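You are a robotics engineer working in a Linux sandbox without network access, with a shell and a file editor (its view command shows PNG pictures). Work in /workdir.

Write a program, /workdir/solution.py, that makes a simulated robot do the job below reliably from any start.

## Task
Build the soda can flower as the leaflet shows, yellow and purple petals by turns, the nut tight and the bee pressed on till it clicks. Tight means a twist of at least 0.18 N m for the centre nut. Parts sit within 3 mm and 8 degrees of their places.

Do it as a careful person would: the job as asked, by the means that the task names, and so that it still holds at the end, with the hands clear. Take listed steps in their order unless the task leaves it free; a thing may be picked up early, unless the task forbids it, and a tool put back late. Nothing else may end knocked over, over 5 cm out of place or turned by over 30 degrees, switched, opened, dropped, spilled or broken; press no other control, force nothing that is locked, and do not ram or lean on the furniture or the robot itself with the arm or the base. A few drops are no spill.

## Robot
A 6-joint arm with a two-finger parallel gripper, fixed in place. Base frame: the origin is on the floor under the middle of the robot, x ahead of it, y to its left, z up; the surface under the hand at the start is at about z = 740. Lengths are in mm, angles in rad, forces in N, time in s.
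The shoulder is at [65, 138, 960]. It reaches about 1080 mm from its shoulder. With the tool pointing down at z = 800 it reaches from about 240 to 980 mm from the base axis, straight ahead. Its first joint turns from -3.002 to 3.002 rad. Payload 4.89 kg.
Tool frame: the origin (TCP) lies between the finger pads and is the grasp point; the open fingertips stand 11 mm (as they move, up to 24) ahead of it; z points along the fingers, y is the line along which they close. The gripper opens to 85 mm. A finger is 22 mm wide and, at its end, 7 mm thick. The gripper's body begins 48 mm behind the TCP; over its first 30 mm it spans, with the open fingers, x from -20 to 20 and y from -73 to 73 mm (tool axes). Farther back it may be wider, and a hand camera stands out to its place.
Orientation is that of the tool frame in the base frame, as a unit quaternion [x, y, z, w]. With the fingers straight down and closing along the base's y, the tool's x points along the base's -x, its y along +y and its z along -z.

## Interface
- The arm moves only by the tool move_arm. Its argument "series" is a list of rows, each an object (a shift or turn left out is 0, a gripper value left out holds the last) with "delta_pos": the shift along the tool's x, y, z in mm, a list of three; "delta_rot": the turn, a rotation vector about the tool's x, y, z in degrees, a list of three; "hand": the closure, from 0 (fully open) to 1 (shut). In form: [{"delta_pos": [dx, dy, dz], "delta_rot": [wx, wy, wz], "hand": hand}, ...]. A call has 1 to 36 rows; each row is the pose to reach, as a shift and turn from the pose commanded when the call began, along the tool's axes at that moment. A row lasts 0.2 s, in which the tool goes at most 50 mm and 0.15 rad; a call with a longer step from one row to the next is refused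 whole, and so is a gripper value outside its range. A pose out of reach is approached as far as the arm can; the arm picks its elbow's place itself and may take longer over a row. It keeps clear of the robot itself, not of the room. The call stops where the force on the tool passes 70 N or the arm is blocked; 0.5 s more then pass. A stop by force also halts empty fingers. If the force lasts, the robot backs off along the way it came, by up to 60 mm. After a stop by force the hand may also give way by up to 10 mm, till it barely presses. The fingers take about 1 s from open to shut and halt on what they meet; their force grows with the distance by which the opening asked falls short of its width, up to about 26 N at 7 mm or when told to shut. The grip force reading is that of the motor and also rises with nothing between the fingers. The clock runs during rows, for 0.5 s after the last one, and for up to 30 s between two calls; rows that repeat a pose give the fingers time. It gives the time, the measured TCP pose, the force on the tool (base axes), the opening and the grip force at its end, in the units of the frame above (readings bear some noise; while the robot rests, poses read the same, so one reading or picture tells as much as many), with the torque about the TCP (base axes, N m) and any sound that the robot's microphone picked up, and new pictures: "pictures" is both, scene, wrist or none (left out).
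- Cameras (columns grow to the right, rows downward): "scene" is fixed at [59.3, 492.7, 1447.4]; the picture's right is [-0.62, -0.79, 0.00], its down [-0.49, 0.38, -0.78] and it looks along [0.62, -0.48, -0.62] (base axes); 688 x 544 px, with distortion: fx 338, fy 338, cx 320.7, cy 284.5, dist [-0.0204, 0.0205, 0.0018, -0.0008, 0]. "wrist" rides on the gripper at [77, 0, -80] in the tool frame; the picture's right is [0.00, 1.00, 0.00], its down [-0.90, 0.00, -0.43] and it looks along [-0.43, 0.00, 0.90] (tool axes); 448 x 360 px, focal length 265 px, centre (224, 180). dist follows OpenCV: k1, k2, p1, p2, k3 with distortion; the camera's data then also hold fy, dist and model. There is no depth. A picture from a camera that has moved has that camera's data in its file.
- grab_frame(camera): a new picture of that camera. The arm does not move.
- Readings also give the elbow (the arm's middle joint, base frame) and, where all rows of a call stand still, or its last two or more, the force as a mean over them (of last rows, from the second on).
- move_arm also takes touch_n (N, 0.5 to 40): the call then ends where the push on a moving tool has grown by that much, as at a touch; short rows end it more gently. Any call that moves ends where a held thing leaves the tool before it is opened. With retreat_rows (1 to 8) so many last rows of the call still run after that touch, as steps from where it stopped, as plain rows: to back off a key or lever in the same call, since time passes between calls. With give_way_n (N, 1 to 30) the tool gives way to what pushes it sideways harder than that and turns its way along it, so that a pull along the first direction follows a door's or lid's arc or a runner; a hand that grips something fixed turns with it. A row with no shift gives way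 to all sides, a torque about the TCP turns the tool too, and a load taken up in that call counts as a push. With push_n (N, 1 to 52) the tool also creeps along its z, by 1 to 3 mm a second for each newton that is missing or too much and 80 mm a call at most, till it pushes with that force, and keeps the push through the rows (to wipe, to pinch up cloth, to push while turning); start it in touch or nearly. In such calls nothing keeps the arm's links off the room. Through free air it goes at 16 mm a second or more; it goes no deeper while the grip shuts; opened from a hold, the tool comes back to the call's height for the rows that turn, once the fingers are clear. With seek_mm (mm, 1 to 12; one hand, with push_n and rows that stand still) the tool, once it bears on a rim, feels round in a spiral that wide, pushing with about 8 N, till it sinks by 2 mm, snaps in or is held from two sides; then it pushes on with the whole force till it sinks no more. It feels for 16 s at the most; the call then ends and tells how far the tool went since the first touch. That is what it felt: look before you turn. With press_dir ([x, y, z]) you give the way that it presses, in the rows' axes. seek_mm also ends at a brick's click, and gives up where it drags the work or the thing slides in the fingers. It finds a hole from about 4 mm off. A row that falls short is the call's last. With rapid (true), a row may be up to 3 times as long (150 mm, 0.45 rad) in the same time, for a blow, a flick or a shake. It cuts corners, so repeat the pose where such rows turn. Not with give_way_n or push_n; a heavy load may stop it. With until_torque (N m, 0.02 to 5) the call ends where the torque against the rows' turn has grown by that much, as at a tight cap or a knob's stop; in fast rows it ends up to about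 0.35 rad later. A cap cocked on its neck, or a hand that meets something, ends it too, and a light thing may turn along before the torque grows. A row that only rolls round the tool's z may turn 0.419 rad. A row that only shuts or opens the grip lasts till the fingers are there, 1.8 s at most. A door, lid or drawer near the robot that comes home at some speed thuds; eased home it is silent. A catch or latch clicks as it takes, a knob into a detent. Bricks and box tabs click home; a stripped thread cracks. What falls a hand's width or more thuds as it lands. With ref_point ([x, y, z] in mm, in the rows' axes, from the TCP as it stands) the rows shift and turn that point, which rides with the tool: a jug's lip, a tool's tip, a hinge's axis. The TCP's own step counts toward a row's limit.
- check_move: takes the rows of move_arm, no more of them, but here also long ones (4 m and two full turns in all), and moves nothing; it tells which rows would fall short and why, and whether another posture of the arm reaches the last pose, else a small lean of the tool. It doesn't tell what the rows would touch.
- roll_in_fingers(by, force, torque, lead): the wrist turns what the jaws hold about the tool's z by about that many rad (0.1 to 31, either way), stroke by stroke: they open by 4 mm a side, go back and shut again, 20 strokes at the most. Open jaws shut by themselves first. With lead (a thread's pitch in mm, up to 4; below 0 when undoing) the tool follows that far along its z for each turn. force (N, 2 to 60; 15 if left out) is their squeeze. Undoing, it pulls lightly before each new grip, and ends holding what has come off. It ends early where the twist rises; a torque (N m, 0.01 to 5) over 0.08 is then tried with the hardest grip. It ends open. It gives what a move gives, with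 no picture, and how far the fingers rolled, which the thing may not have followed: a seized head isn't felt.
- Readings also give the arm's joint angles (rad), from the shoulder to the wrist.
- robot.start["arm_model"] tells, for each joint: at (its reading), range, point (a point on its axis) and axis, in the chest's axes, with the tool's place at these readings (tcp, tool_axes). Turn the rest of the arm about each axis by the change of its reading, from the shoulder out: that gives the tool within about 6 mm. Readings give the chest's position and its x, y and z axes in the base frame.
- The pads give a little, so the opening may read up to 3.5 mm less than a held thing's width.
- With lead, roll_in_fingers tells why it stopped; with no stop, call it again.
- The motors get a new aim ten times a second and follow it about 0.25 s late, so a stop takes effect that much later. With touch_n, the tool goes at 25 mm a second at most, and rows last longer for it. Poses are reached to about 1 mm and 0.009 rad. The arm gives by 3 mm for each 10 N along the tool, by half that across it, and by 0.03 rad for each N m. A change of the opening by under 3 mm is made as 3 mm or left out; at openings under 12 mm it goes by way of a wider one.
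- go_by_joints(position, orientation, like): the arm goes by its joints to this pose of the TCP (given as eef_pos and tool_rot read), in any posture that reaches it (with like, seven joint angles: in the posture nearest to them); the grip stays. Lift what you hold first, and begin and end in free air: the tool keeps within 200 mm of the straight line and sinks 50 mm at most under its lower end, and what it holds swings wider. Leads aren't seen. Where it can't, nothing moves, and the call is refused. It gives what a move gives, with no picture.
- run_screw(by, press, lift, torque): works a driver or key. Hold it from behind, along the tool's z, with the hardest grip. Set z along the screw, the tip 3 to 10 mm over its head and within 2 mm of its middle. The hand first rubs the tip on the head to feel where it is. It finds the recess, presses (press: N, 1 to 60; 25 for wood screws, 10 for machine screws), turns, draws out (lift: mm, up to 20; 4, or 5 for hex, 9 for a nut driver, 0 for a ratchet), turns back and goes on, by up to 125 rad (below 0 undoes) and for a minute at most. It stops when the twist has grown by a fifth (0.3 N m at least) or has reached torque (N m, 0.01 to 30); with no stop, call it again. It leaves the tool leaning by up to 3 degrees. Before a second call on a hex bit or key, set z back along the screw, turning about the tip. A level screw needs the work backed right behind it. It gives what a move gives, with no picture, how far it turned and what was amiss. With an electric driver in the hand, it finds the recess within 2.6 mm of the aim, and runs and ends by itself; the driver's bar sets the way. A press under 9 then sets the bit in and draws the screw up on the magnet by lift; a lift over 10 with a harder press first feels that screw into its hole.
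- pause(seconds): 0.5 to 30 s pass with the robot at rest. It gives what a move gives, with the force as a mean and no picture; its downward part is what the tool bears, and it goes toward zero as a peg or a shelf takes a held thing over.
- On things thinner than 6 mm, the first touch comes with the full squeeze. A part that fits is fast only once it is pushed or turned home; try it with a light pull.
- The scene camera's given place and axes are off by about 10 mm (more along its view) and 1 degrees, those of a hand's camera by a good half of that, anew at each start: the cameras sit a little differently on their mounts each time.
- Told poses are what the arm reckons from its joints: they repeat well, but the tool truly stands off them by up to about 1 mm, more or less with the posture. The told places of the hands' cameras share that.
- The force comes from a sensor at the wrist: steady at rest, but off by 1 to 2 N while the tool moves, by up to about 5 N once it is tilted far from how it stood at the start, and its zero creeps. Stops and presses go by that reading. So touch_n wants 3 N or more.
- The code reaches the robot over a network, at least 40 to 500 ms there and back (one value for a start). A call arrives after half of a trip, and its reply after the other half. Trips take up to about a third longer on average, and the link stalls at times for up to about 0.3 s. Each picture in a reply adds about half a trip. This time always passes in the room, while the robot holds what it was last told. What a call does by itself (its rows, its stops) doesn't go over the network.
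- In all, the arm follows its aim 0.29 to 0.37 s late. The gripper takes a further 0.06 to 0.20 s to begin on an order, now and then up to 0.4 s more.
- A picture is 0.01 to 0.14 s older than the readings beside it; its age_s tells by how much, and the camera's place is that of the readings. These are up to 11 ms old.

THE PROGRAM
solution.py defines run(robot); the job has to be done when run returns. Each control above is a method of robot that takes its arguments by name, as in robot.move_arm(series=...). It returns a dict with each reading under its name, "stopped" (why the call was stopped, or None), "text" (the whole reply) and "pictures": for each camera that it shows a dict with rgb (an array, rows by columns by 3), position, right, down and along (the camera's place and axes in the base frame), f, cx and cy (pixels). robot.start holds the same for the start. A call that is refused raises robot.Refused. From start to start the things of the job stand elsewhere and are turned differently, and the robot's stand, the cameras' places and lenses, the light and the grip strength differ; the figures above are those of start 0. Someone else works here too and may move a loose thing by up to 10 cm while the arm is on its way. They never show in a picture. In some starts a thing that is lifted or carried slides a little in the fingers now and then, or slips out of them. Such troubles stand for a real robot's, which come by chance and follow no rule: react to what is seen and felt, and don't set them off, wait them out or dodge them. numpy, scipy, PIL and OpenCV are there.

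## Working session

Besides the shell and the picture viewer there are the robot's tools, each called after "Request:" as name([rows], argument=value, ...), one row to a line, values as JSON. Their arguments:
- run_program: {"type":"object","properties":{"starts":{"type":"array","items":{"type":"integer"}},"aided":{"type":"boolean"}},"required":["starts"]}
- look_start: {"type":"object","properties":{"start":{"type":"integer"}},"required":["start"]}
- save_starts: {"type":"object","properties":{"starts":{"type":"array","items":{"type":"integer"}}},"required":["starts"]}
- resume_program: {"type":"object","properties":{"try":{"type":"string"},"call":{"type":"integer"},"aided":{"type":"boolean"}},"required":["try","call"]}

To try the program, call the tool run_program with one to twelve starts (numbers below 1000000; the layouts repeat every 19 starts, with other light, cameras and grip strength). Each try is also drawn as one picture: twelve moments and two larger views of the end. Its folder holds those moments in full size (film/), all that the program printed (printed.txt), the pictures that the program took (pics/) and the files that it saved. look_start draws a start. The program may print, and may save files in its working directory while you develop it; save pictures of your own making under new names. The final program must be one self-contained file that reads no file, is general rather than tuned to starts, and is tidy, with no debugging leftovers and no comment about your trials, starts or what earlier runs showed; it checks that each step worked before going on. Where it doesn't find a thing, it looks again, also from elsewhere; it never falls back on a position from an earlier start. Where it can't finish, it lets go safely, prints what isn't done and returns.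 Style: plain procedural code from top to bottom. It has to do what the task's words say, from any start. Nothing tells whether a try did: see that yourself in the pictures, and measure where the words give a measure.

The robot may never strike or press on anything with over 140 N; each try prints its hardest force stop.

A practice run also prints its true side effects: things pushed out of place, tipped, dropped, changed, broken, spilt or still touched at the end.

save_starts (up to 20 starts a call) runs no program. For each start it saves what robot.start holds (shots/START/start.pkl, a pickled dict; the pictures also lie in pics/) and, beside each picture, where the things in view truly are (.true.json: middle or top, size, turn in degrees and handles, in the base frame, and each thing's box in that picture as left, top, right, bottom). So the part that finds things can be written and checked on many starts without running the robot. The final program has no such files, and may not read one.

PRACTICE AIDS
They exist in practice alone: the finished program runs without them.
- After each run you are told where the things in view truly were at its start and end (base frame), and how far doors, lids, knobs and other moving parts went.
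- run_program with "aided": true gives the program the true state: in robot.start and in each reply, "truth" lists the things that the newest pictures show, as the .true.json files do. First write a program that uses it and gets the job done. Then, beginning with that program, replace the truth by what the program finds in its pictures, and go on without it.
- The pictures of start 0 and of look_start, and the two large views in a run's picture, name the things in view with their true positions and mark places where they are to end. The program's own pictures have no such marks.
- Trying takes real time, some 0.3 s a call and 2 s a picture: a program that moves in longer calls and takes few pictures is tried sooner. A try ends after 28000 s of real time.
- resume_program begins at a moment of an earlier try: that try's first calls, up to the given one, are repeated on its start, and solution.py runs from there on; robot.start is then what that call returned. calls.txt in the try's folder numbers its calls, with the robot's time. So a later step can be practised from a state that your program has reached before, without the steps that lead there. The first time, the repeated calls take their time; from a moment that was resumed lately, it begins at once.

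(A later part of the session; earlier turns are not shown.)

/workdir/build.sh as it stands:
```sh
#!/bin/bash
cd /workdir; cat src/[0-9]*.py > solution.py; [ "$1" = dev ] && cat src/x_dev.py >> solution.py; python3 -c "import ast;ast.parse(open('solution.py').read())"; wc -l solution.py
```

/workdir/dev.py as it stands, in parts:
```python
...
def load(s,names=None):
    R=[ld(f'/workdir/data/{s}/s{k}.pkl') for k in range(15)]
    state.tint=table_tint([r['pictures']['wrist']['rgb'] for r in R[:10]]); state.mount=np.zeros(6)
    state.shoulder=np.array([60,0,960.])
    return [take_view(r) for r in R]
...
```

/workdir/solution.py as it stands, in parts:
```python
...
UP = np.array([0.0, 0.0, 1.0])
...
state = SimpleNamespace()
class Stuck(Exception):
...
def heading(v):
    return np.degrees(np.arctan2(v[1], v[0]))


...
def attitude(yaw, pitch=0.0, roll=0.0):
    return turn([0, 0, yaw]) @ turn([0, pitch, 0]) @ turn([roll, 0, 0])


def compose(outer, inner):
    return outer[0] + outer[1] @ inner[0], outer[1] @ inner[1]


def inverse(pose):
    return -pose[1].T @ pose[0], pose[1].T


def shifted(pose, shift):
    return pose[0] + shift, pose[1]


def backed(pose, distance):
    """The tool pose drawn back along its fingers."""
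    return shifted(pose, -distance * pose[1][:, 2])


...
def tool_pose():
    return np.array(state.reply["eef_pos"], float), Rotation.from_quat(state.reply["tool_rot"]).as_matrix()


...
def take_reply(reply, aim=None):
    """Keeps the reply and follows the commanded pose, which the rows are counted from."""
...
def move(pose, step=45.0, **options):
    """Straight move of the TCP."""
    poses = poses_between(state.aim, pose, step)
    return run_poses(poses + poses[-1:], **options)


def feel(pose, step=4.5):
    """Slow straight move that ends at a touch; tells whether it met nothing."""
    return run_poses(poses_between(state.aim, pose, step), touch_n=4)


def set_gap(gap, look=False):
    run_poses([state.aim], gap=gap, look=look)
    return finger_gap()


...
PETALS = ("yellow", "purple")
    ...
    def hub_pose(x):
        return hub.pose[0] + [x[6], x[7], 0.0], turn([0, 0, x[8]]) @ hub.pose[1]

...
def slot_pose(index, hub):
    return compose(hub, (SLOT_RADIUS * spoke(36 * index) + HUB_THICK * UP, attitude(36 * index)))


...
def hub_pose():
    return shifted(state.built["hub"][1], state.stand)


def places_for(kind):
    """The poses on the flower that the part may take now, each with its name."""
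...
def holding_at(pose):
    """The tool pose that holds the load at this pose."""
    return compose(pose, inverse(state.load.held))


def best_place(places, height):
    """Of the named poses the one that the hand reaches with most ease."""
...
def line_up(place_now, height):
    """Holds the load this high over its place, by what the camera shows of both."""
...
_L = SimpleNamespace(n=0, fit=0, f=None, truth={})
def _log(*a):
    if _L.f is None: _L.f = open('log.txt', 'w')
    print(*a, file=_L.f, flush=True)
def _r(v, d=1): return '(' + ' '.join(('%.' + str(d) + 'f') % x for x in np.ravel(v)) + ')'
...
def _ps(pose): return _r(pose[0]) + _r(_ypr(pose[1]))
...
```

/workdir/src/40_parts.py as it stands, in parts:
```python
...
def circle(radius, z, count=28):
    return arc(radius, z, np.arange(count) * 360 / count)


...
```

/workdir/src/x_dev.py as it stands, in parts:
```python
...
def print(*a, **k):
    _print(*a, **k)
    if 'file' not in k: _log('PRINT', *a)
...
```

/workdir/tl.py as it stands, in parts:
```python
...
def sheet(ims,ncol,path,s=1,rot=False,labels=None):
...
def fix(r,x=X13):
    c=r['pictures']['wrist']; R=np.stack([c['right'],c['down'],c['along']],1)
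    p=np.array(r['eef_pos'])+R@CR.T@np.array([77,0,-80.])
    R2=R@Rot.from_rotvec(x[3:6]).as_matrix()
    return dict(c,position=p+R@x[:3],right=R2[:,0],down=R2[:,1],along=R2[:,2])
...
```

View /workdir/runs/018_start8/film.png

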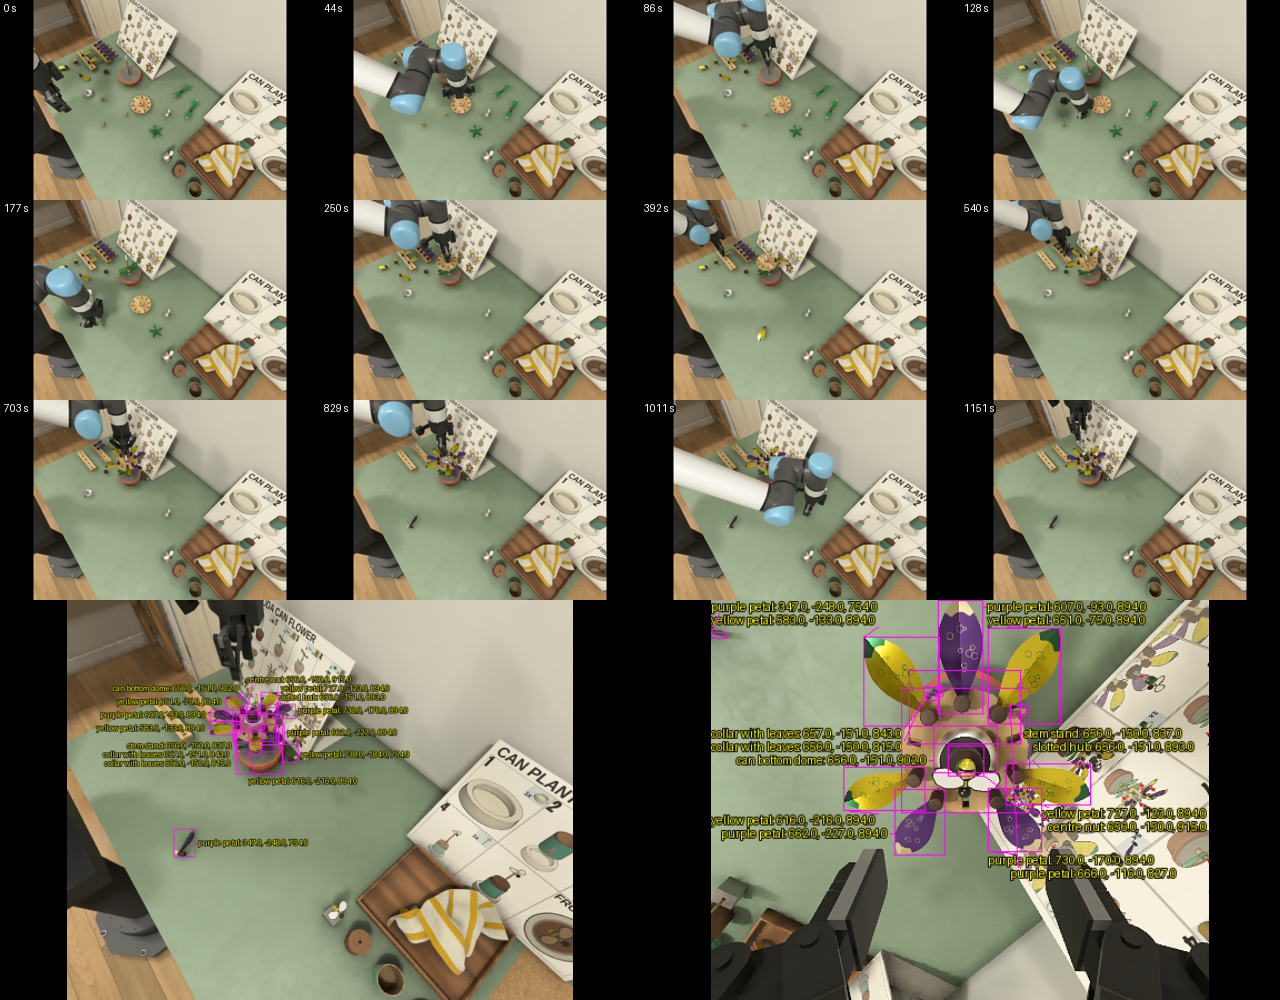

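```bash
cd /workdir && cat > ev.py <<'E'
import sys,glob,pickle,numpy as np
# petal truth events per run: prints when a petal's place changes
for d in sys.argv[1:]:
    print(d); prev=None
    for f in sorted(glob.glob(d+'/r[0-9]*.pkl')):
        r=pickle.load(open(f,'rb')); T=[t for t in r.get('truth',[]) if 'petal' in t['name'] and t['centre'][2]>780]
        if r['eef_pos'][2]>900 and r['eef_pos'][2]<1000 and T: print(f[-8:-4],round(r['finger_gap']),[round(v) for v in r['eef_pos']],*['%s%d:%d/%d'%(t['name'][0],t['yaw'],t['centre'][2],t['tilt']) for t in T])
E
python3 ev.py runs/018_start8 | cut -c1-170 | head -60; awk '/STEP 0 yellow/,/STEP 6 /' runs/018_start8/log.txt | cut -c1-150 | head -120
```

```text
runs/018_start8
r117 13 [688, -181, 947] y-45:919/1
r118 13 [688, -181, 940] y-46:912/1
r122 22 [688, -181, 956] y-46:894/5
r131 13 [638, -188, 945] y-46:894/5 y-118:917/2
r132 13 [636, -188, 939] y-46:894/5 y-119:911/2
r160 85 [650, -137, 985] y-46:894/5
r161 85 [646, -159, 984] y-46:894/5
r170 13 [697, -130, 947] y27:919/0 y-46:894/5
r171 13 [698, -129, 940] y28:911/1 y-46:894/5
r175 22 [698, -130, 956] y25:894/5 y-46:894/5
r184 13 [636, -188, 946] y25:894/5 y-46:894/5 y-118:919/1
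r185 13 [636, -188, 939] y25:894/5 y-46:894/5 y-118:911/1
r189 22 [636, -188, 955] y28:894/4 y-118:894/5
r199 13 [651, -106, 946] y28:894/4 y98:918/2 y-118:894/5
r200 13 [650, -107, 940] y28:894/4 y98:912/2 y-118:894/5
r204 22 [650, -107, 956] y25:894/5 y97:894/5 y-125:924/47
r214 13 [614, -141, 948] y170:919/1 y25:894/5 y97:894/5 y-125:924/47
r215 13 [613, -141, 941] y169:912/0 y25:894/5 y97:894/5 y-125:924/47
r219 22 [613, -141, 957] y168:894/5 y24:894/5 y96:894/5 y-125:924/47
r229 13 [698, -158, 947] y168:894/5 y24:894/5 y96:894/5 y-125:924/47
r230 13 [699, -159, 940] y168:894/5 y24:894/5 y96:894/5 y-125:924/47
r258 85 [649, -138, 984] y169:894/5 y25:894/5 y97:894/5 y-119:924/49
r259 85 [645, -159, 984] y169:894/5 y25:894/5 y97:894/5 y-119:924/49
r268 13 [700, -158, 946] y169:894/5 y25:894/5 y97:894/5 y-119:924/49
r269 13 [700, -158, 938] y169:894/5 y25:894/5 y97:894/5 y-119:924/49
r273 22 [700, -159, 955] y169:894/5 y25:894/7 y97:894/5 y-119:925/51
r282 13 [660, -194, 946] y169:894/5 y25:894/7 y97:894/5 y-120:923/45
r283 13 [662, -194, 938] y169:894/5 y25:894/7 y97:894/5 y-120:923/45
r287 22 [662, -194, 956] y169:894/5 y25:894/7 y97:894/5 y-128:921/39
r296 13 [677, -109, 946] y168:894/4 y24:895/6 y96:894/5 y-120:894/5
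r297 13 [677, -111, 939] y168:894/4 y24:895/6 y96:894/5 y-120:894/5
r301 22 [677, -112, 956] y170:894/5 y26:894/7 y97:894/7 y-118:894/5
r310 13 [616, -169, 947] y170:894/5 y26:894/7 y97:894/7 y-118:894/5 p-156:919/2
r311 13 [615, -170, 939] y170:894/5 y26:894/7 y97:894/7 y-118:894/5 p-154:911/2
r315 22 [615, -170, 956] y168:894/6 y24:894/5 y96:894/5 y-120:894/7 p-156:894/5
r325 13 [626, -120, 946] y168:894/6 y24:894/5 y96:894/5 y-120:894/7 p134:918/0 p-156:894/5
r326 13 [626, -118, 940] y168:894/6 y24:894/5 y96:894/5 y-120:894/7 p133:911/1 p-156:894/5
r330 22 [627, -117, 955] y168:894/5 y19:911/24 y95:894/5 y-120:894/5 p132:894/5
r338 52 [657, -150, 982] y168:894/5 y19:911/24 y95:894/5 y-120:894/5 p132:894/5
r342 57 [655, -150, 969] y168:894/5 y20:911/23 y96:894/5 y-120:894/5 p132:894/5
r350 27 [654, -150, 984] y168:894/5 y20:911/23 y96:894/5 y-120:894/5 p132:894/5
r359 39 [656, -150, 986] y166:894/5 y22:894/5 y94:894/5 y-122:894/5 p130:894/5
r367 48 [655, -150, 988] y166:894/5 y22:894/5 y94:894/5 y-122:894/5 p130:894/5
r407 85 [649, -137, 984] y166:894/5 y22:894/5 y94:894/5 y-122:894/5 p130:894/5
r408 85 [645, -159, 984] y166:894/5 y22:894/5 y94:894/5 y-122:894/5 p130:894/5
r416 48 [656, -149, 989] y166:894/5 y22:894/5 y94:894/5 y-122:894/5 p130:894/5
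r429 66 [656, -151, 998] y166:894/5 y22:894/5 y94:894/5 y-122:894/5 p130:894/5
STEP 0 yellow #108
 pick yellow (521.6 113.6 759.8)(0.4 3.1 0.7)
    #109 263s move  (556.5 95.3 841.1) (80 -18 0) F (-1.0 0.4 0.0) g 85.1 PIC 
    #110 267s move  (525.8 111.7 849.7) (0 3 1) F (-0.1 0.4 -0.8) g 59.9 PIC 
   fit30 share 1.00 (521.6 113.6 760.7)(0.3 2.8 1.5) moved (1.0 0.5 -0.2) (1.3 0.1 -0.5)
  recheck 0.98 truth yellow p (554.0 113.0 761.0) yaw 0.0 tilt 3
    #111 269s move  (526.0 111.7 850.7) (0 3 1) F (0.0 0.1 0.0) g 21.2  
    #112 270s move  (524.3 111.8 812.7) (0 3 2) F (0.0 0.1 0.1) g 21.2 PIC 
   fit31 share 0.99 (521.5 113.6 760.7)(0.3 2.9 1.3) moved (-0.0 0.2 -2.3) (-1.4 -1.0 0.4)
  recheck 0.97 truth yellow p (554.0 113.0 761.0) yaw 0.0 tilt 3
    #113 272s move T (522.9 112.5 791.2) (0 3 2) F (0.1 0.1 -0.6) g 21.2  
    #114 274s move  (523.1 112.3 791.2) (0 3 1) F (0.1 0.0 -0.5) g 12.8  
    #115 275s move  (523.6 112.4 807.4) (0 3 1) F (-0.1 0.2 -0.5) g 12.8  
    #116 277s move  (523.7 112.2 837.7) (0 3 1) F (-0.6 0.2 -0.4) g 12.8  
 set_petal
    #117 281s move  (687.7 -181.3 947.0) (-46 -0 0) F (-0.6 0.4 -0.3) g 12.8 PIC 
  held before (0.0 0.0 30.6)(0.3 -0.1 -0.2)
   fit32 share 0.83 (687.8 -181.3 916.2)(-45.3 -0.3 -0.0) moved (0.0 -0.0 -0.2) (-0.1 -0.1 0.7)
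  held after  (-0.0 -0.0 30.8)(1.0 -0.2 -0.2)
   fit33 share 0.84 (656.9 -150.0 879.6)(25.8 -0.0 -0.0) moved (0.1 -0.0 0.0) (0.0 -0.0 0.0)
  track True (656.9 -150.0 740.0) truth slotted  (657.0 -151.0 892.0) yaw -82.0 tilt 0
    #118 283s move  (687.8 -181.2 939.9) (-47 -0 0) F (-0.1 0.7 0.1) g 12.8 PIC 
  held before (-0.0 -0.0 30.8)(1.0 -0.2 -0.2)
   fit34 share 0.86 (688.1 -181.5 908.8)(-46.2 -0.4 -0.1) moved (0.1 -0.2 -0.3) (-0.1 -0.1 0.1)
  held after  (-0.3 -0.1 31.1)(1.1 -0.3 -0.2)
   fit35 share 0.83 (657.0 -150.1 879.6)(25.8 -0.0 -0.1) moved (0.1 -0.1 -0.0) (-0.0 -0.1 0.0)
  track True (657.0 -150.1 740.0) truth slotted  (657.0 -151.0 892.0) yaw -82.0 tilt 0
    #119 284s move  (687.9 -181.5 939.0) (-47 0 0) F (0.3 0.3 -0.1) g 12.8  
    #120 286s move T (687.7 -181.3 925.6) (-47 0 0) F (-0.2 0.4 0.3) g 12.8  
 let_go
    #121 288s move  (687.7 -181.3 925.7) (-47 0 0) F (-0.3 0.3 0.2) g 21.6  
    #122 289s move  (687.5 -181.3 955.5) (-47 0 0) F (-0.2 0.1 -0.8) g 21.6 PIC 
STEP 0 yellow #122
 pick yellow (432.4 62.2 751.4)(-61.9 22.1 -0.9)
    #123 295s move  (468.9 33.5 819.2) (-160 -18 0) F (0.4 0.2 0.0) g 85.1 PIC 
    #124 300s move  (449.8 31.5 834.8) (-62 22 -1) F (0.1 0.0 -0.1) g 60.5 PIC 
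   fit36 share 0.99 (432.4 61.7 752.9)(-62.1 21.9 -2.1) moved (-0.9 0.0 0.3) (-0.1 -0.5 1.4)
  recheck 0.95 truth yellow p (447.0 35.0 743.0) yaw -62.0 tilt 22
    #125 301s move  (451.2 33.4 836.6) (-62 22 -2) F (-0.9 0.0 0.2) g 21.2  
    #126 302s move  (443.2 45.4 802.2) (-62 22 -2) F (-0.6 0.4 0.4) g 21.2 PIC 
   fit37 share 0.98 (432.4 61.8 752.9)(-62.0 21.8 -1.7) moved (-1.3 0.5 0.2) (0.8 -0.1 -0.1)
  recheck 0.95 truth yellow p (447.0 35.0 743.0) yaw -62.0 tilt 22
    #127 305s move T (438.2 52.4 781.2) (-62 22 -2) F (-0.6 0.2 0.2) g 21.2  
    #128 306s move  (438.2 52.5 781.3) (-62 22 -2) F (-0.1 0.2 0.4) g 13.1  
    #129 308s move  (441.2 46.6 795.8) (-62 22 -2) F (-0.8 0.2 -0.3) g 13.1  
    #130 309s move  (441.2 46.6 826.0) (-62 22 -2) F (-0.3 0.0 -0.1) g 13.1  
 set_petal
    #131 314s move  (637.5 -188.1 945.4) (-118 -0 -0) F (-0.6 0.3 -0.1) g 13.1 PIC 
  held before (-0.4 0.0 30.4)(-0.0 0.1 0.0)
   fit38 share 0.69 (637.3 -188.3 914.8)(-117.3 0.3 0.0) moved (0.0 0.1 -0.2) (0.3 -0.2 0.8)
  held after  (-0.2 -0.0 30.6)(0.7 0.4 0.1)
   fit39 share 0.86 (656.7 -149.9 879.5)(25.9 0.0 -0.1) moved (-0.3 0.2 -0.1) (-0.1 -0.0 0.0)
  track True (656.7 -149.9 740.0) truth slotted  (657.0 -150.0 892.0) yaw -82.0 tilt 0
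    #132 315s move  (636.2 -188.2 938.9) (-119 -1 -0) F (-0.1 0.2 0.1) g 13.1 PIC 
  held before (-0.2 -0.0 30.6)(0.7 0.4 0.1)
   fit40 share 0.72 (635.9 -188.6 908.3)(-118.3 -0.2 -0.1) moved (0.0 -0.0 -0.0) (-0.0 -0.1 -0.1)
  held after  (-0.2 0.0 30.6)(0.7 0.5 0.1)
   fit41 share 0.84 (656.8 -149.7 879.3)(25.9 0.0 -0.1) moved (0.1 0.2 -0.2) (-0.1 -0.0 0.0)
  track True (656.8 -149.7 740.0) truth slotted  (657.0 -150.0 892.0) yaw -82.0 tilt 0
    #133 316s move  (636.8 -187.6 937.1) (-119 -1 -0) F (-0.6 -0.1 0.0) g 13.1  
    #134 318s move T (636.9 -188.2 932.1) (-119 -1 -0) F (-0.2 0.3 -0.3) g 12.8  stopped in row 6: the force on the tool changed by as much as was ask
    #135 320s move  (636.6 -188.4 946.1) (-119 -0 -0) F (-0.5 0.1 -0.4) g 12.8  
PRINT Setback: the petal did not go into its slot
 recover
    #136 322s move  (636.2 -188.3 976.6) (-119 -0 -0) F (-0.1 0.8 -0.8) g 12.8  
    #137 323s move  (636.1 -187.7 1060.2) (-119 -0 -0) F (-0.1 -0.1 -0.4) g 12.8  
 put_down
    #138 326s move  (444.6 -390.0 823.3) (-151 21 -0) F (-0.8 0.5 0.4) g 12.8  
    #139 328s move  (444.6 -389.9 794.7) (-151 22 -0) F (-1.1 0.2 -0.3) g 12.8  
    #140 329s move T (444.8 -390.1 783.7) (-151 22 -0) F (-1.0 -0.3 0.1) g 12.8  
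 let_go
    #141 330s move  (444.7 -390.1 783.7) (-151 22 -0) F (-1.1 -0.1 0.1) g 21.6  
    #142 332s move  (432.1 -396.8 820.2) (-151 21 -0) F (-0.5 0.0 -0.3) g 21.6 PIC 
    #143 334s move  (422.6 -402.8 848.2) (-151 22 -0) F (-1.0 0.0 -0.6) g 21.6  
    #144 336s move  (422.8 -403.0 1059.7) (-151 22 -0) F (-1.1 0.0 -0.6) g 21.6  
    #145 342s move  (469.8 279.5 1036.7) (0 12 0) F (-0.6 -0.2 -0.1) g 85.1 PIC 
    #146 344s move  (468.7 80.1 1036.6) (-0 12 0) F (-0.3 0.6 -0.3) g 85.1 PIC 
    #147 346s move  (468.7 -120.7 1036.6) (-0 12 0) F (0.1 0.8 0.0) g 85.1 PIC 
    #148 348s move  (468.7 -320.3 1035.6) (-0 12 0) F (-0.5 0.2 -0.2) g 85.1 PIC 
    #149 351s move  (469.6 -519.8 1036.5) (-0 12 0) F (-0.2 0.3 -0.8) g 85.1 PIC 
    #150 353s move  (629.0 -519.4 1036.1) (-0 12 -0) F (-0.5 -0.3 0.1) g 85.1 PIC 
    #151 355s move  (628.8 -319.7 1035.9) (-0 12 -0) F (-0.3 0.1 -0.1) g 85.1 PIC 
    #152 357s move  (627.7 -120.1 1035.6) (-0 12 -0) F (-0.5 -0.1 -0.2) g 85.1 PIC 
    #153 359s move  (627.4 80.3 1035.3) (0 12 -0) F (-0.1 -0.6 -0.1) g 85.1 PIC 
    #154 361s move  (627.1 279.9 1035.4) (-0 12 0) F (-0.1 -0.7 -0.1) g 85.1 PIC 
    #155 363s move  (770.9 280.0 1053.6) (-0 -3 -0) F (-0.9 -0.3 -0.2) g 85.1 PIC 
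    #156 365s move  (780.4 79.8 1054.3) (0 -3 0) F (-0.4 0.1 0.0) g 85.1 PIC 
    #157 368s move  (781.3 -120.1 1053.7) (0 -3 0) F (-0.5 0.7 0.0) g 85.1 PIC 
    #158 370s move  (772.4 -320.0 1054.2) (0 -3 0) F (-0.7 0.1 -0.2) g 85.1 PIC 
    #159 372s move  (748.2 -520.0 1061.4) (0 -8 -0) F (-0.9 0.2 -0.2) g 85.1 PIC 
  stock dom(407 -79 740)0.90 nut(571 -6 740)0.90 bee(669 -468 740)0.79 yel(399 178 752)0.95 yel(521 198 760)0.93 yel(455 -384 752)0.90 yel(457 173 752
 find_flower
    #160 376s move  (649.9 -137.0 984.6) (-60 -6 0) F (-0.1 -0.8 -0.5) g 85.1 PIC 
    #161 380s move  (646.2 -159.2 984.3) (40 -6 0) F (-0.4 0.3 -0.1) g 85.1 PIC 
   fit42 share 0.98 (656.9 -150.0 879.6)(26.4 0.0 0.0) moved (0.2 -0.5 0.3) (0.0 0.0 1.1)
  track True (656.9 -150.0 740.0) truth slotted  (657.0 -150.0 892.0) yaw -82.0 tilt 0
STEP 0 yellow #161
 pick yellow (521.5 197.5 760.0)(0.4 3.6 0.4)
    #162 384s move  (556.3 179.0 840.3) (80 -18 -0) F (-0.9 -0.6 -0.2) g 85.1 PIC 
    #163 387s move  (527.1 196.9 850.2) (0 4 1) F (-0.3 -0.6 -0.5) g 60.5 PIC 
   fit43 share 1.00 (521.7 197.6 760.2)(0.2 3.1 1.0) moved (0.4 0.5 -0.7) (0.3 -1.1 -0.6)
  recheck 1.00 truth yellow p (554.0 197.0 761.0) yaw 0.0 tilt 3
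    #164 389s move  (526.4 196.1 851.2) (0 3 1) F (0.0 0.0 0.0) g 21.2  
    #165 390s move  (524.2 196.9 812.5) (0 3 1) F (-0.6 -0.2 -0.1) g 21.2 PIC 
   fit44 share 0.99 (521.6 197.6 760.1)(0.2 2.9 0.9) moved (-0.1 0.7 -1.6) (-0.8 -0.9 0.4)
  recheck 0.98 truth yellow p (554.0 197.0 761.0) yaw 0.0 tilt 3
    #166 392s move T (523.2 196.4 790.6) (-0 3 1) F (-0.3 0.0 -0.1) g 21.2  
    #167 394s move  (523.2 196.4 790.6) (-0 3 1) F (0.0 -0.1 0.1) g 12.8  
    #168 396s move  (523.8 195.6 806.7) (-0 3 1) F (-0.7 0.3 -0.2) g 12.8  
    #169 397s move  (524.0 196.7 837.3) (-0 3 1) F (-0.1 0.3 -0.9) g 12.8  
 set_petal
    #170 401s move  (696.7 -130.1 946.9) (26 0 0) F (-0.7 0.2 -0.1) g 12.8 PIC 
  held before (0.0 0.0 30.6)(0.3 0.0 -0.3)
   fit45 share 0.86 (696.6 -130.1 916.3)(26.2 -0.9 -0.1) moved (0.1 -0.0 -0.0) (0.5 -1.0 -0.5)
  held after  (-0.0 -0.1 30.6)(-0.2 -1.1 -0.3)
   fit46 share 0.82 (657.0 -149.7 879.7)(26.4 -0.0 -0.0) moved (0.1 0.2 0.0) (0.0 -0.0 -0.0)
  track True (657.0 -149.7 740.0) truth slotted  (657.0 -150.0 892.0) yaw -82.0 tilt 0
    #171 402s move  (697.8 -129.1 939.7) (27 1 0) F (-0.7 0.3 -0.8) g 12.8 PIC 
  held before (-0.0 -0.1 30.6)(-0.2 -1.1 -0.3)
   fit47 share 0.83 (697.2 -129.4 908.9)(27.6 0.7 -0.0) moved (0.0 0.0 -0.2) (-0.2 0.5 0.9)
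```

```bash
cd /workdir && grep -E "^    #(18[4-9]|199|20[0-4]|229|23[0-3]|32[5-9]|330|31[0-5]) " runs/018_start8/log.txt | cut -c1-120; cat > show.py <<'E'
import sys,glob,pickle,numpy as np,cv2
from tl import sheet
# show.py run ncol scale n1 n2 ... [--box x0 y0 x1 y1] [--plain]
a=sys.argv[1:]; box=None; plain='--plain' in a
if plain: a.remove('--plain')
if '--box' in a: i=a.index('--box'); box=list(map(int,a[i+1:i+5])); del a[i:i+5]
d=glob.glob('runs/'+a[0].replace('/','_start'))[0]; ncol=int(a[1]); s=float(a[2]); ims=[]
for n in map(int,a[3:]):
    r=pickle.load(open(f'{d}/r{n:03d}.pkl','rb')); im=cv2.imdecode(r['pictures']['wrist']['rgb'],1)
    x0,y0,x1,y1=box or (0,0,448,360)
    im=cv2.resize(im[y0:y1,x0:x1],None,fx=s,fy=s,interpolation=cv2.INTER_CUBIC if s>1 else cv2.INTER_AREA)
    if not plain:
        for f in sorted(glob.glob(f'{d}/f{n:03d}_*.pkl'))+sorted(glob.glob(f'{d}/f{n+1:03d}_*.pkl')):
            for m,px in pickle.load(open(f,'rb')):
                if m==n:
                    for u,v in (px-[x0,y0]+.5)*s-.5: cv2.circle(im,(int(round(u)),int(round(v))),1,(255,0,0),-1)
    ims.append(im)
sheet(ims,ncol,'v/a.png',1,False,a[3:])
E
python3 show.py 018/8 3 1.2 132 189 200 204 214 330
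```

```text
    #184 431s move  (636.3 -188.1 946.3) (-117 -0 0) F (-0.9 -0.5 -0.2) g 12.8 PIC 
    #185 433s move  (635.5 -187.7 939.1) (-118 -0 0) F (-1.0 -0.1 0.0) g 12.8 PIC 
    #186 434s move  (635.4 -187.7 937.4) (-118 -0 0) F (-1.0 0.2 0.0) g 12.8  
    #187 436s move T (635.9 -188.4 925.5) (-118 0 0) F (-0.5 -0.2 0.0) g 12.8  
    #188 438s move  (635.8 -188.4 925.6) (-119 1 0) F (-0.4 -0.2 -0.3) g 21.6   heard: thud
    #189 440s move  (635.5 -188.4 955.3) (-119 1 0) F (-0.5 0.2 -1.0) g 21.6 PIC 
    #199 469s move  (651.0 -106.1 946.5) (98 0 -0) F (-0.5 0.2 -0.5) g 12.8 PIC 
    #200 470s move  (650.4 -106.9 940.0) (98 -0 -0) F (-0.3 -0.2 -0.2) g 12.8 PIC 
    #201 472s move  (650.4 -106.9 938.0) (98 -0 -0) F (-0.9 0.1 -0.2) g 12.8  
    #202 474s move T (650.2 -106.6 925.9) (98 -0 -0) F (-0.4 0.0 -0.1) g 12.8  
    #203 475s move  (650.2 -106.5 925.9) (98 -0 -0) F (-0.4 0.2 0.1) g 21.6  
    #204 477s move  (649.9 -107.1 955.7) (98 -0 -0) F (-0.4 0.2 -0.9) g 21.6 PIC 
    #229 544s move  (698.4 -158.5 947.3) (-11 -0 -0) F (-0.1 -0.4 -0.3) g 12.8 PIC 
    #230 545s move  (698.7 -158.6 940.4) (-11 -0 -0) F (-0.2 -0.4 -0.7) g 12.8 PIC 
    #231 547s move  (699.3 -159.5 938.3) (-11 0 -0) F (0.0 -0.6 -0.4) g 12.8  
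    #232 549s move T (700.1 -159.0 932.0) (-11 -0 -0) F (0.2 0.0 0.3) g 12.8  stopped in row 6: the force on the tool ch
    #233 550s move  (698.4 -158.7 946.6) (-11 0 0) F (-0.4 -0.2 -0.8) g 12.8  
    #310 730s move  (616.0 -168.8 946.7) (-155 -0 0) F (0.3 -0.5 -0.7) g 13.1 PIC 
    #311 731s move  (615.4 -169.5 938.9) (-153 0 0) F (-0.4 -0.7 -0.5) g 13.1 PIC 
    #312 733s move  (615.0 -169.6 938.1) (-153 1 0) F (-0.3 -0.8 -0.7) g 12.8  
    #313 735s move T (615.3 -169.6 926.0) (-153 1 0) F (-0.6 -0.4 -0.4) g 12.8  
    #314 736s move  (615.0 -169.5 925.2) (-153 1 0) F (-0.6 -0.6 0.3) g 20.9  
    #315 738s move  (615.1 -169.5 955.7) (-153 1 0) F (-0.2 -0.9 -1.1) g 21.6 PIC 
    #325 769s move  (625.5 -119.7 946.5) (134 -0 -0) F (-1.2 -1.1 -0.4) g 12.8 PIC 
    #326 770s move  (626.4 -118.3 939.5) (133 0 -0) F (-0.7 -0.7 -0.8) g 12.8 PIC 
    #327 772s move  (627.6 -118.3 937.4) (132 0 -0) F (-0.8 -0.5 -0.5) g 12.8  
    #328 774s move T (627.4 -118.1 925.4) (132 0 -0) F (-0.8 -0.4 -0.1) g 12.8  
    #329 775s move  (627.4 -118.1 925.8) (132 0 -0) F (-0.7 -0.6 0.7) g 20.9   heard: thud
    #330 777s move  (626.7 -117.4 955.3) (132 0 -0) F (-0.8 -1.0 -0.6) g 21.6 PIC 
```

View /workdir/v/a.png

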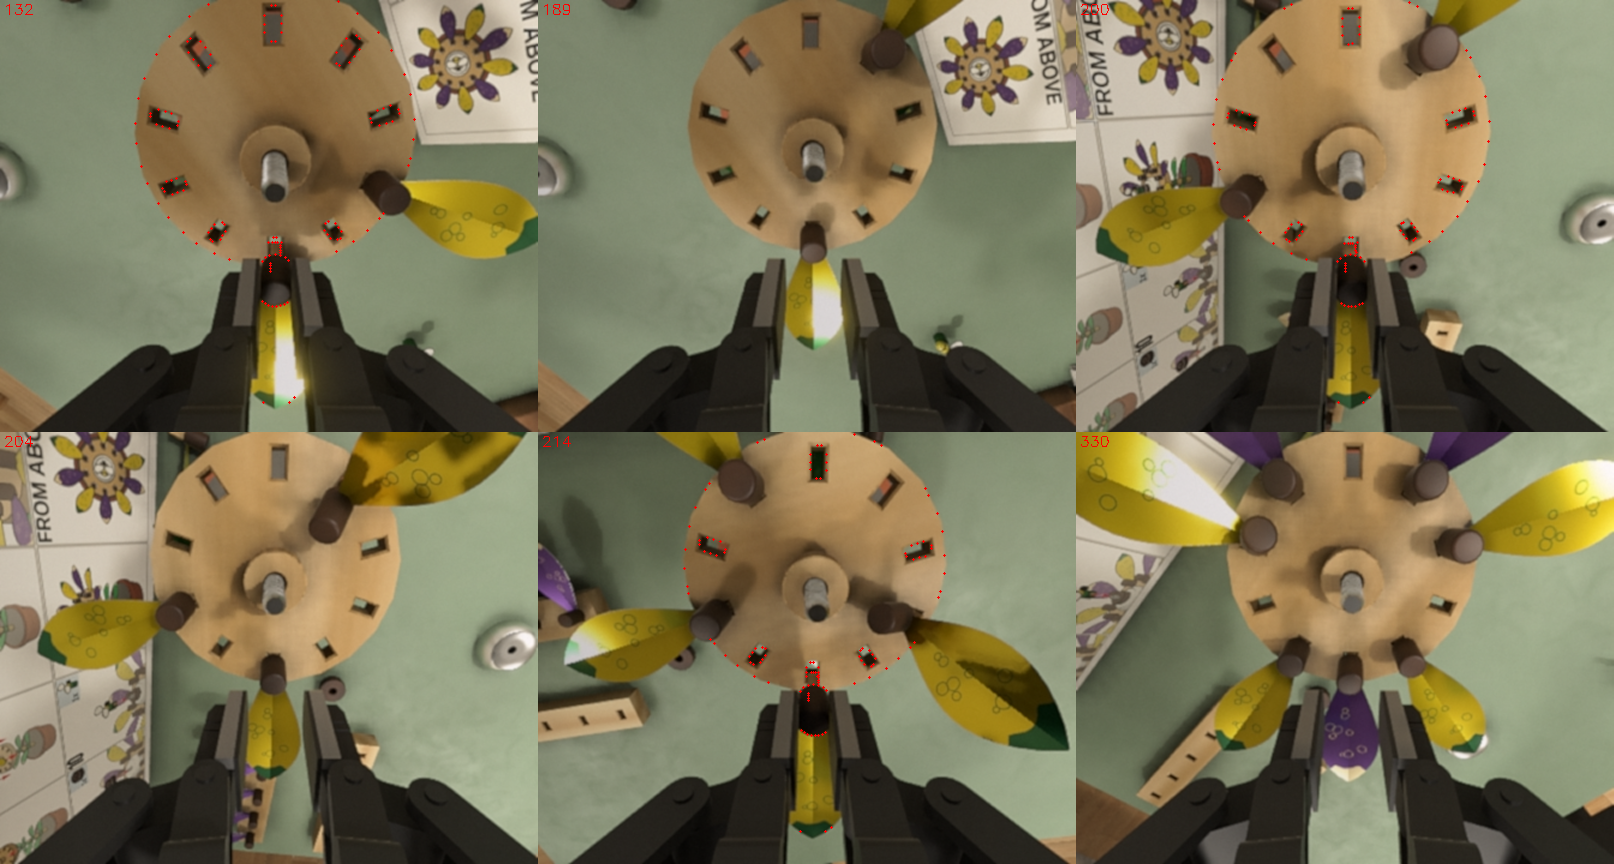

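```bash
cd /workdir && for s in 4 6 8; do echo == $s; grep -B2 -E "heard|PRINT" runs/018_start$s/log.txt | grep -E "heard|PRINT|let_go" | cut -c1-150 | grep -B1 -E "heard|PRINT" | grep -v '^--'; done; python3 ev.py runs/018_start4 runs/018_start6 | awk '$2!=13 || NR%2' | cut -c1-130
```

```text
== 4
PRINT Setback: the leaves did not go onto the stem
PRINT Setback: the leaves is not where it was
PRINT Setback: the leaves did not go onto the stem
PRINT Setback: the leaves is not where it was
 let_go
    #337 801s move  (649.1 -139.1 955.4) (174 -0 0) F (0.8 0.7 -1.7) g 21.1 PIC  heard: thud
PRINT Setback: the petal did not go into its slot
 let_go
    #419 1000s move  (716.2 -105.3 956.4) (58 0 -0) F (1.1 0.2 -1.0) g 21.1 PIC  heard: thud, thud
PRINT Setback: the petal did not go into its slot
PRINT Not done from the purple on: the petal did not go into its slot
== 6
 let_go
    #223 476s move  (689.1 -161.6 924.2) (22 3 0) F (0.0 -0.3 0.2) g 21.6   heard: thud
    #239 510s move  (415.8 166.1 821.3) (-140 -18 -0) F (-0.3 -0.5 -0.3) g 84.8 PIC  heard: thud, thud
 let_go
    #252 537s move  (604.1 -168.6 955.4) (165 1 -1) F (0.3 0.5 -0.4) g 21.6 PIC  heard: thud
PRINT Setback: the petal did not go into its slot
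    #302 649s move  (500.9 58.6 1010.3) (111 13 -2) F (-0.5 -0.6 0.0) g 0.0 PIC stopped in row 10: the held thing left the tool; the commanded pose is
PRINT Setback: the arm stopped on its way
PRINT Setback: no purple is in sight
PRINT Setback: no purple is in sight
PRINT Setback: no purple is in sight
PRINT Setback: no purple is in sight
PRINT Not done from the purple on: no purple is in sight
== 8
PRINT Setback: the petal did not go into its slot
 let_go
    #188 438s move  (635.8 -188.4 925.6) (-119 1 0) F (-0.4 -0.2 -0.3) g 21.6   heard: thud
PRINT Setback: the petal did not go into its slot
 let_go
    #301 706s move  (677.4 -111.7 955.5) (61 0 0) F (-0.5 -0.9 -0.9) g 21.6 PIC  heard: thud
 let_go
    #329 775s move  (627.4 -118.1 925.8) (132 0 -0) F (-0.7 -0.6 0.7) g 20.9   heard: thud
PRINT Setback: the bee did not go onto the stem
    #427 1144s move  (656.6 -150.5 958.4) (-52 0 -0) F (0.4 1.8 10.5) g 47.5   heard: snap
PRINT The flower is built.
runs/018_start4
r276 13 [726, -174, 939] y-43:911/1
r280 22 [725, -174, 956] y-43:894/5
r289 13 [732, -123, 946] y29:918/0 y-43:894/5
r294 21 [731, -123, 955] y29:894/5 y-43:894/5
r304 13 [672, -185, 940] y-115:912/1 y29:894/5 y-43:894/5
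r308 22 [674, -184, 955] y-116:894/5 y28:894/5 y-44:894/5
r317 13 [685, -101, 946] y101:918/0 y-116:894/5 y28:894/5 y-44:894/5
r322 21 [684, -100, 955] y101:894/5 y-115:894/5 y29:894/5 y-43:894/5
r333 13 [650, -138, 939] y101:894/5 y-115:894/5 y29:894/5 y173:911/1 y-43:894/5
r337 21 [649, -139, 955] y99:895/5 y-116:898/2 y28:895/2 y-43:895/2
r347 13 [736, -150, 946] y95:894/5 y-122:894/5 y23:894/5 y-49:894/5
r376 85 [686, -130, 985] y95:894/5 y-122:894/5 y23:894/5 y-49:894/5
r377 85 [683, -153, 985] y95:894/5 y-122:894/5 y23:894/5 y-49:894/5
r386 13 [736, -154, 946] y95:894/5 y-122:894/5 y23:894/5 y-49:894/5
r391 22 [736, -154, 955] y95:894/5 y-121:894/5 y23:894/7 y-49:894/7
r401 13 [696, -188, 940] y95:894/5 y-121:894/5 y23:894/7 y-49:894/7 p-85:912/1
r405 21 [696, -187, 956] y93:894/5 y-123:894/7 y21:894/5 y-51:894/7 p-87:894/5
r414 13 [714, -105, 947] y93:894/5 y-123:894/7 y21:894/5 y-51:894/7 p-87:894/5
r419 21 [716, -105, 956] y11:830/144 y-17:896/3 y-89:906/8 p-123:900/7
r429 13 [653, -160, 939] y-11:895/3 y-86:894/5 p-158:910/1 p-122:894/5
runs/018_start6
r133 13 [691, -191, 946] y-13:917/2
r138 22 [692, -190, 955] y-13:894/5
r149 13 [670, -143, 940] y60:912/1 y-13:894/5
r153 22 [670, -143, 955] y59:894/5 y-13:894/5
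r162 13 [652, -224, 945] y-91:916/1 y59:894/5 y-13:894/5
r167 22 [653, -226, 956] y-88:894/4 y59:894/5 y-13:894/5
r177 13 [606, -198, 938] y-157:911/2 y-88:894/4 y59:894/5 y-13:894/5
r181 22 [607, -198, 954] y-157:894/5 y-88:894/4 y59:894/5 y-13:894/5
r191 13 [621, -147, 947] y131:918/1 y-157:894/5 y-88:894/4 y59:894/5 y-13:894/5
r196 22 [620, -147, 955] y131:894/5 y-157:894/5 y-88:894/4 y59:894/5 y-13:894/5
r206 13 [677, -214, 939] y131:894/5 y-157:894/5 y-88:894/4 y59:894/5 y-13:894/5
r210 22 [677, -214, 955] y130:894/5 y-159:894/4 y-85:894/7 y-128:908/90 y-14:894/7
r219 13 [690, -164, 945] y130:894/5 y-159:894/4 y-85:894/7 y-128:908/90 y-14:894/7
r224 22 [690, -160, 954] y128:894/5 y-160:894/5 y-88:894/5 y-140:907/90 y-16:894/6
r234 13 [624, -216, 938] y128:894/5 y-160:894/5 y-88:894/5 y-142:907/90 y-16:894/6 p-125:911/1
r238 22 [623, -216, 955] y132:916/28 y-160:894/5 y-88:900/5 y-142:907/88 y-19:910/11 p-125:899/4
r247 13 [604, -168, 945] y128:894/5 y-160:894/5 y-88:894/5 y-143:907/90
r252 22 [604, -169, 955] y128:894/6 y-160:894/5 y-88:894/5 y-140:907/90
r263 13 [645, -135, 939] y128:893/7 y-160:894/7 y-88:895/4 y-146:907/73 p95:911/2
r291 85 [641, -167, 984] y130:894/5 y-160:894/5 y-86:896/8 y-142:907/90
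r292 85 [638, -188, 985] y130:894/5 y-160:894/5 y-86:896/8 y-142:907/90
r320 85 [640, -168, 984] y130:894/5 y-160:894/5 y-86:896/8 y-142:907/90
r321 85 [638, -189, 984] y130:894/5 y-160:894/5 y-86:896/8 y-142:907/90
r339 85 [640, -168, 985] y130:894/5 y-160:894/5 y-86:896/8 y-142:907/90
r340 85 [637, -189, 984] y130:894/5 y-160:894/5 y-86:896/8 y-142:907/90
r358 85 [640, -167, 985] y130:894/5 y-160:894/5 y-86:896/8 y-142:907/90
r359 85 [637, -189, 984] y130:894/5 y-160:894/5 y-86:896/8 y-142:907/90
r377 85 [642, -167, 985] y130:894/5 y-160:894/5 y-86:896/8 y-142:907/90
r378 85 [638, -189, 984] y130:894/5 y-160:894/5 y-86:896/8 y-142:907/90
```

```bash
cd /workdir
cat > src/x_exp1.py <<'E'


def _petals(rep):
    return ' '.join('%s%d:%d/%d' % (t['name'][0], t['yaw'], t['centre'][2], t['tilt']) for t in rep.get('truth', []) if 'petal' in t['name'] and t['centre'][2] > 780)
def _poll(tag):
    rep = state.robot.r.grab_frame(camera='wrist')
    _log('   POLL', tag, rep.get('time_s'), _petals(rep), *[l for l in rep['text'].split('\n') if l.startswith('heard')], [(t['centre'], t['yaw'], t['tilt']) for t in rep['truth'] if 'hub' in t['name']])
_rp = run_poses
def run_poses(poses, *a, **k):
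    ok = _rp(poses, *a, **k)
    if state.load and state.load.kind in PETALS and ok: _log('       err', _r(tool_pose()[0] - poses[-1][0]), _r(Rotation.from_matrix(tool_pose()[1] @ poses[-1][1].T).as_rotvec(degrees=True)))
    return ok
def set_petal(part):
    _L.k = getattr(_L, 'k', int(abs(state.robot.start['eef_pos'][0]))) + 1
    variant = _L.k % 5
    index, _ = best_place(places_for(part.kind), 0)
    for attempt in range(4):
        line_up(lambda: slot_pose(index, hub_pose()), 20)
        seat = slot_pose(index, hub_pose())
        feel(holding_at(shifted(seat, 14 * UP)), step=3)
        short = [1.2, -1.0, 0.7, 1.2, 4.0][variant]
        if variant == 2:
            feel(holding_at(shifted(seat, 6 * UP)), step=2)
            if not state.reply['stopped']: feel(holding_at(compose(seat, (np.array([0.4, 0, short]), attitude(0, 4)))), step=2)
        else:
            feel(holding_at(shifted(seat, short * UP)), step=2)
        if compose(tool_pose(), part.held)[0][2] < seat[0][2] + 6: break
        _log('MISS'); move(holding_at(shifted(seat, 25 * UP)), step=4)
    _log('VARIANT', variant, 'slot', index, 'yaw %d' % heading(seat[1][:, 0]), _ps(compose(inverse(seat), compose(tool_pose(), part.held))))
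    state.built[index] = part.kind, shifted(seat, -state.stand)
    _poll('in')
    if variant == 3:
        take_reply(state.robot.move_arm(series=[{'hand': 1 - g / 85} for g in (6, 9, 12, 15, 18, 21)]), state.aim)
    else:
        set_gap(21)
    state.load = None
    _poll('open'); _poll('open')
    take_reply(state.robot.pause(seconds=1.5), state.aim); _poll('wait')
    take_reply(state.robot.pause(seconds=1.5), state.aim); _poll('wait')
    move(backed(state.aim, 6), step=3); _poll('up6')
    move(backed(state.aim, 24), step=8); _poll('up30')
    take_reply(state.robot.pause(seconds=1.5), state.aim); _poll('wait')
_ns = next_step
def next_step():
    s = _ns()
    return None if s and s[0] == 'dome' else s
E
./build.sh dev; cat src/x_exp1.py >> solution.py
```

```text
1398 solution.py
```

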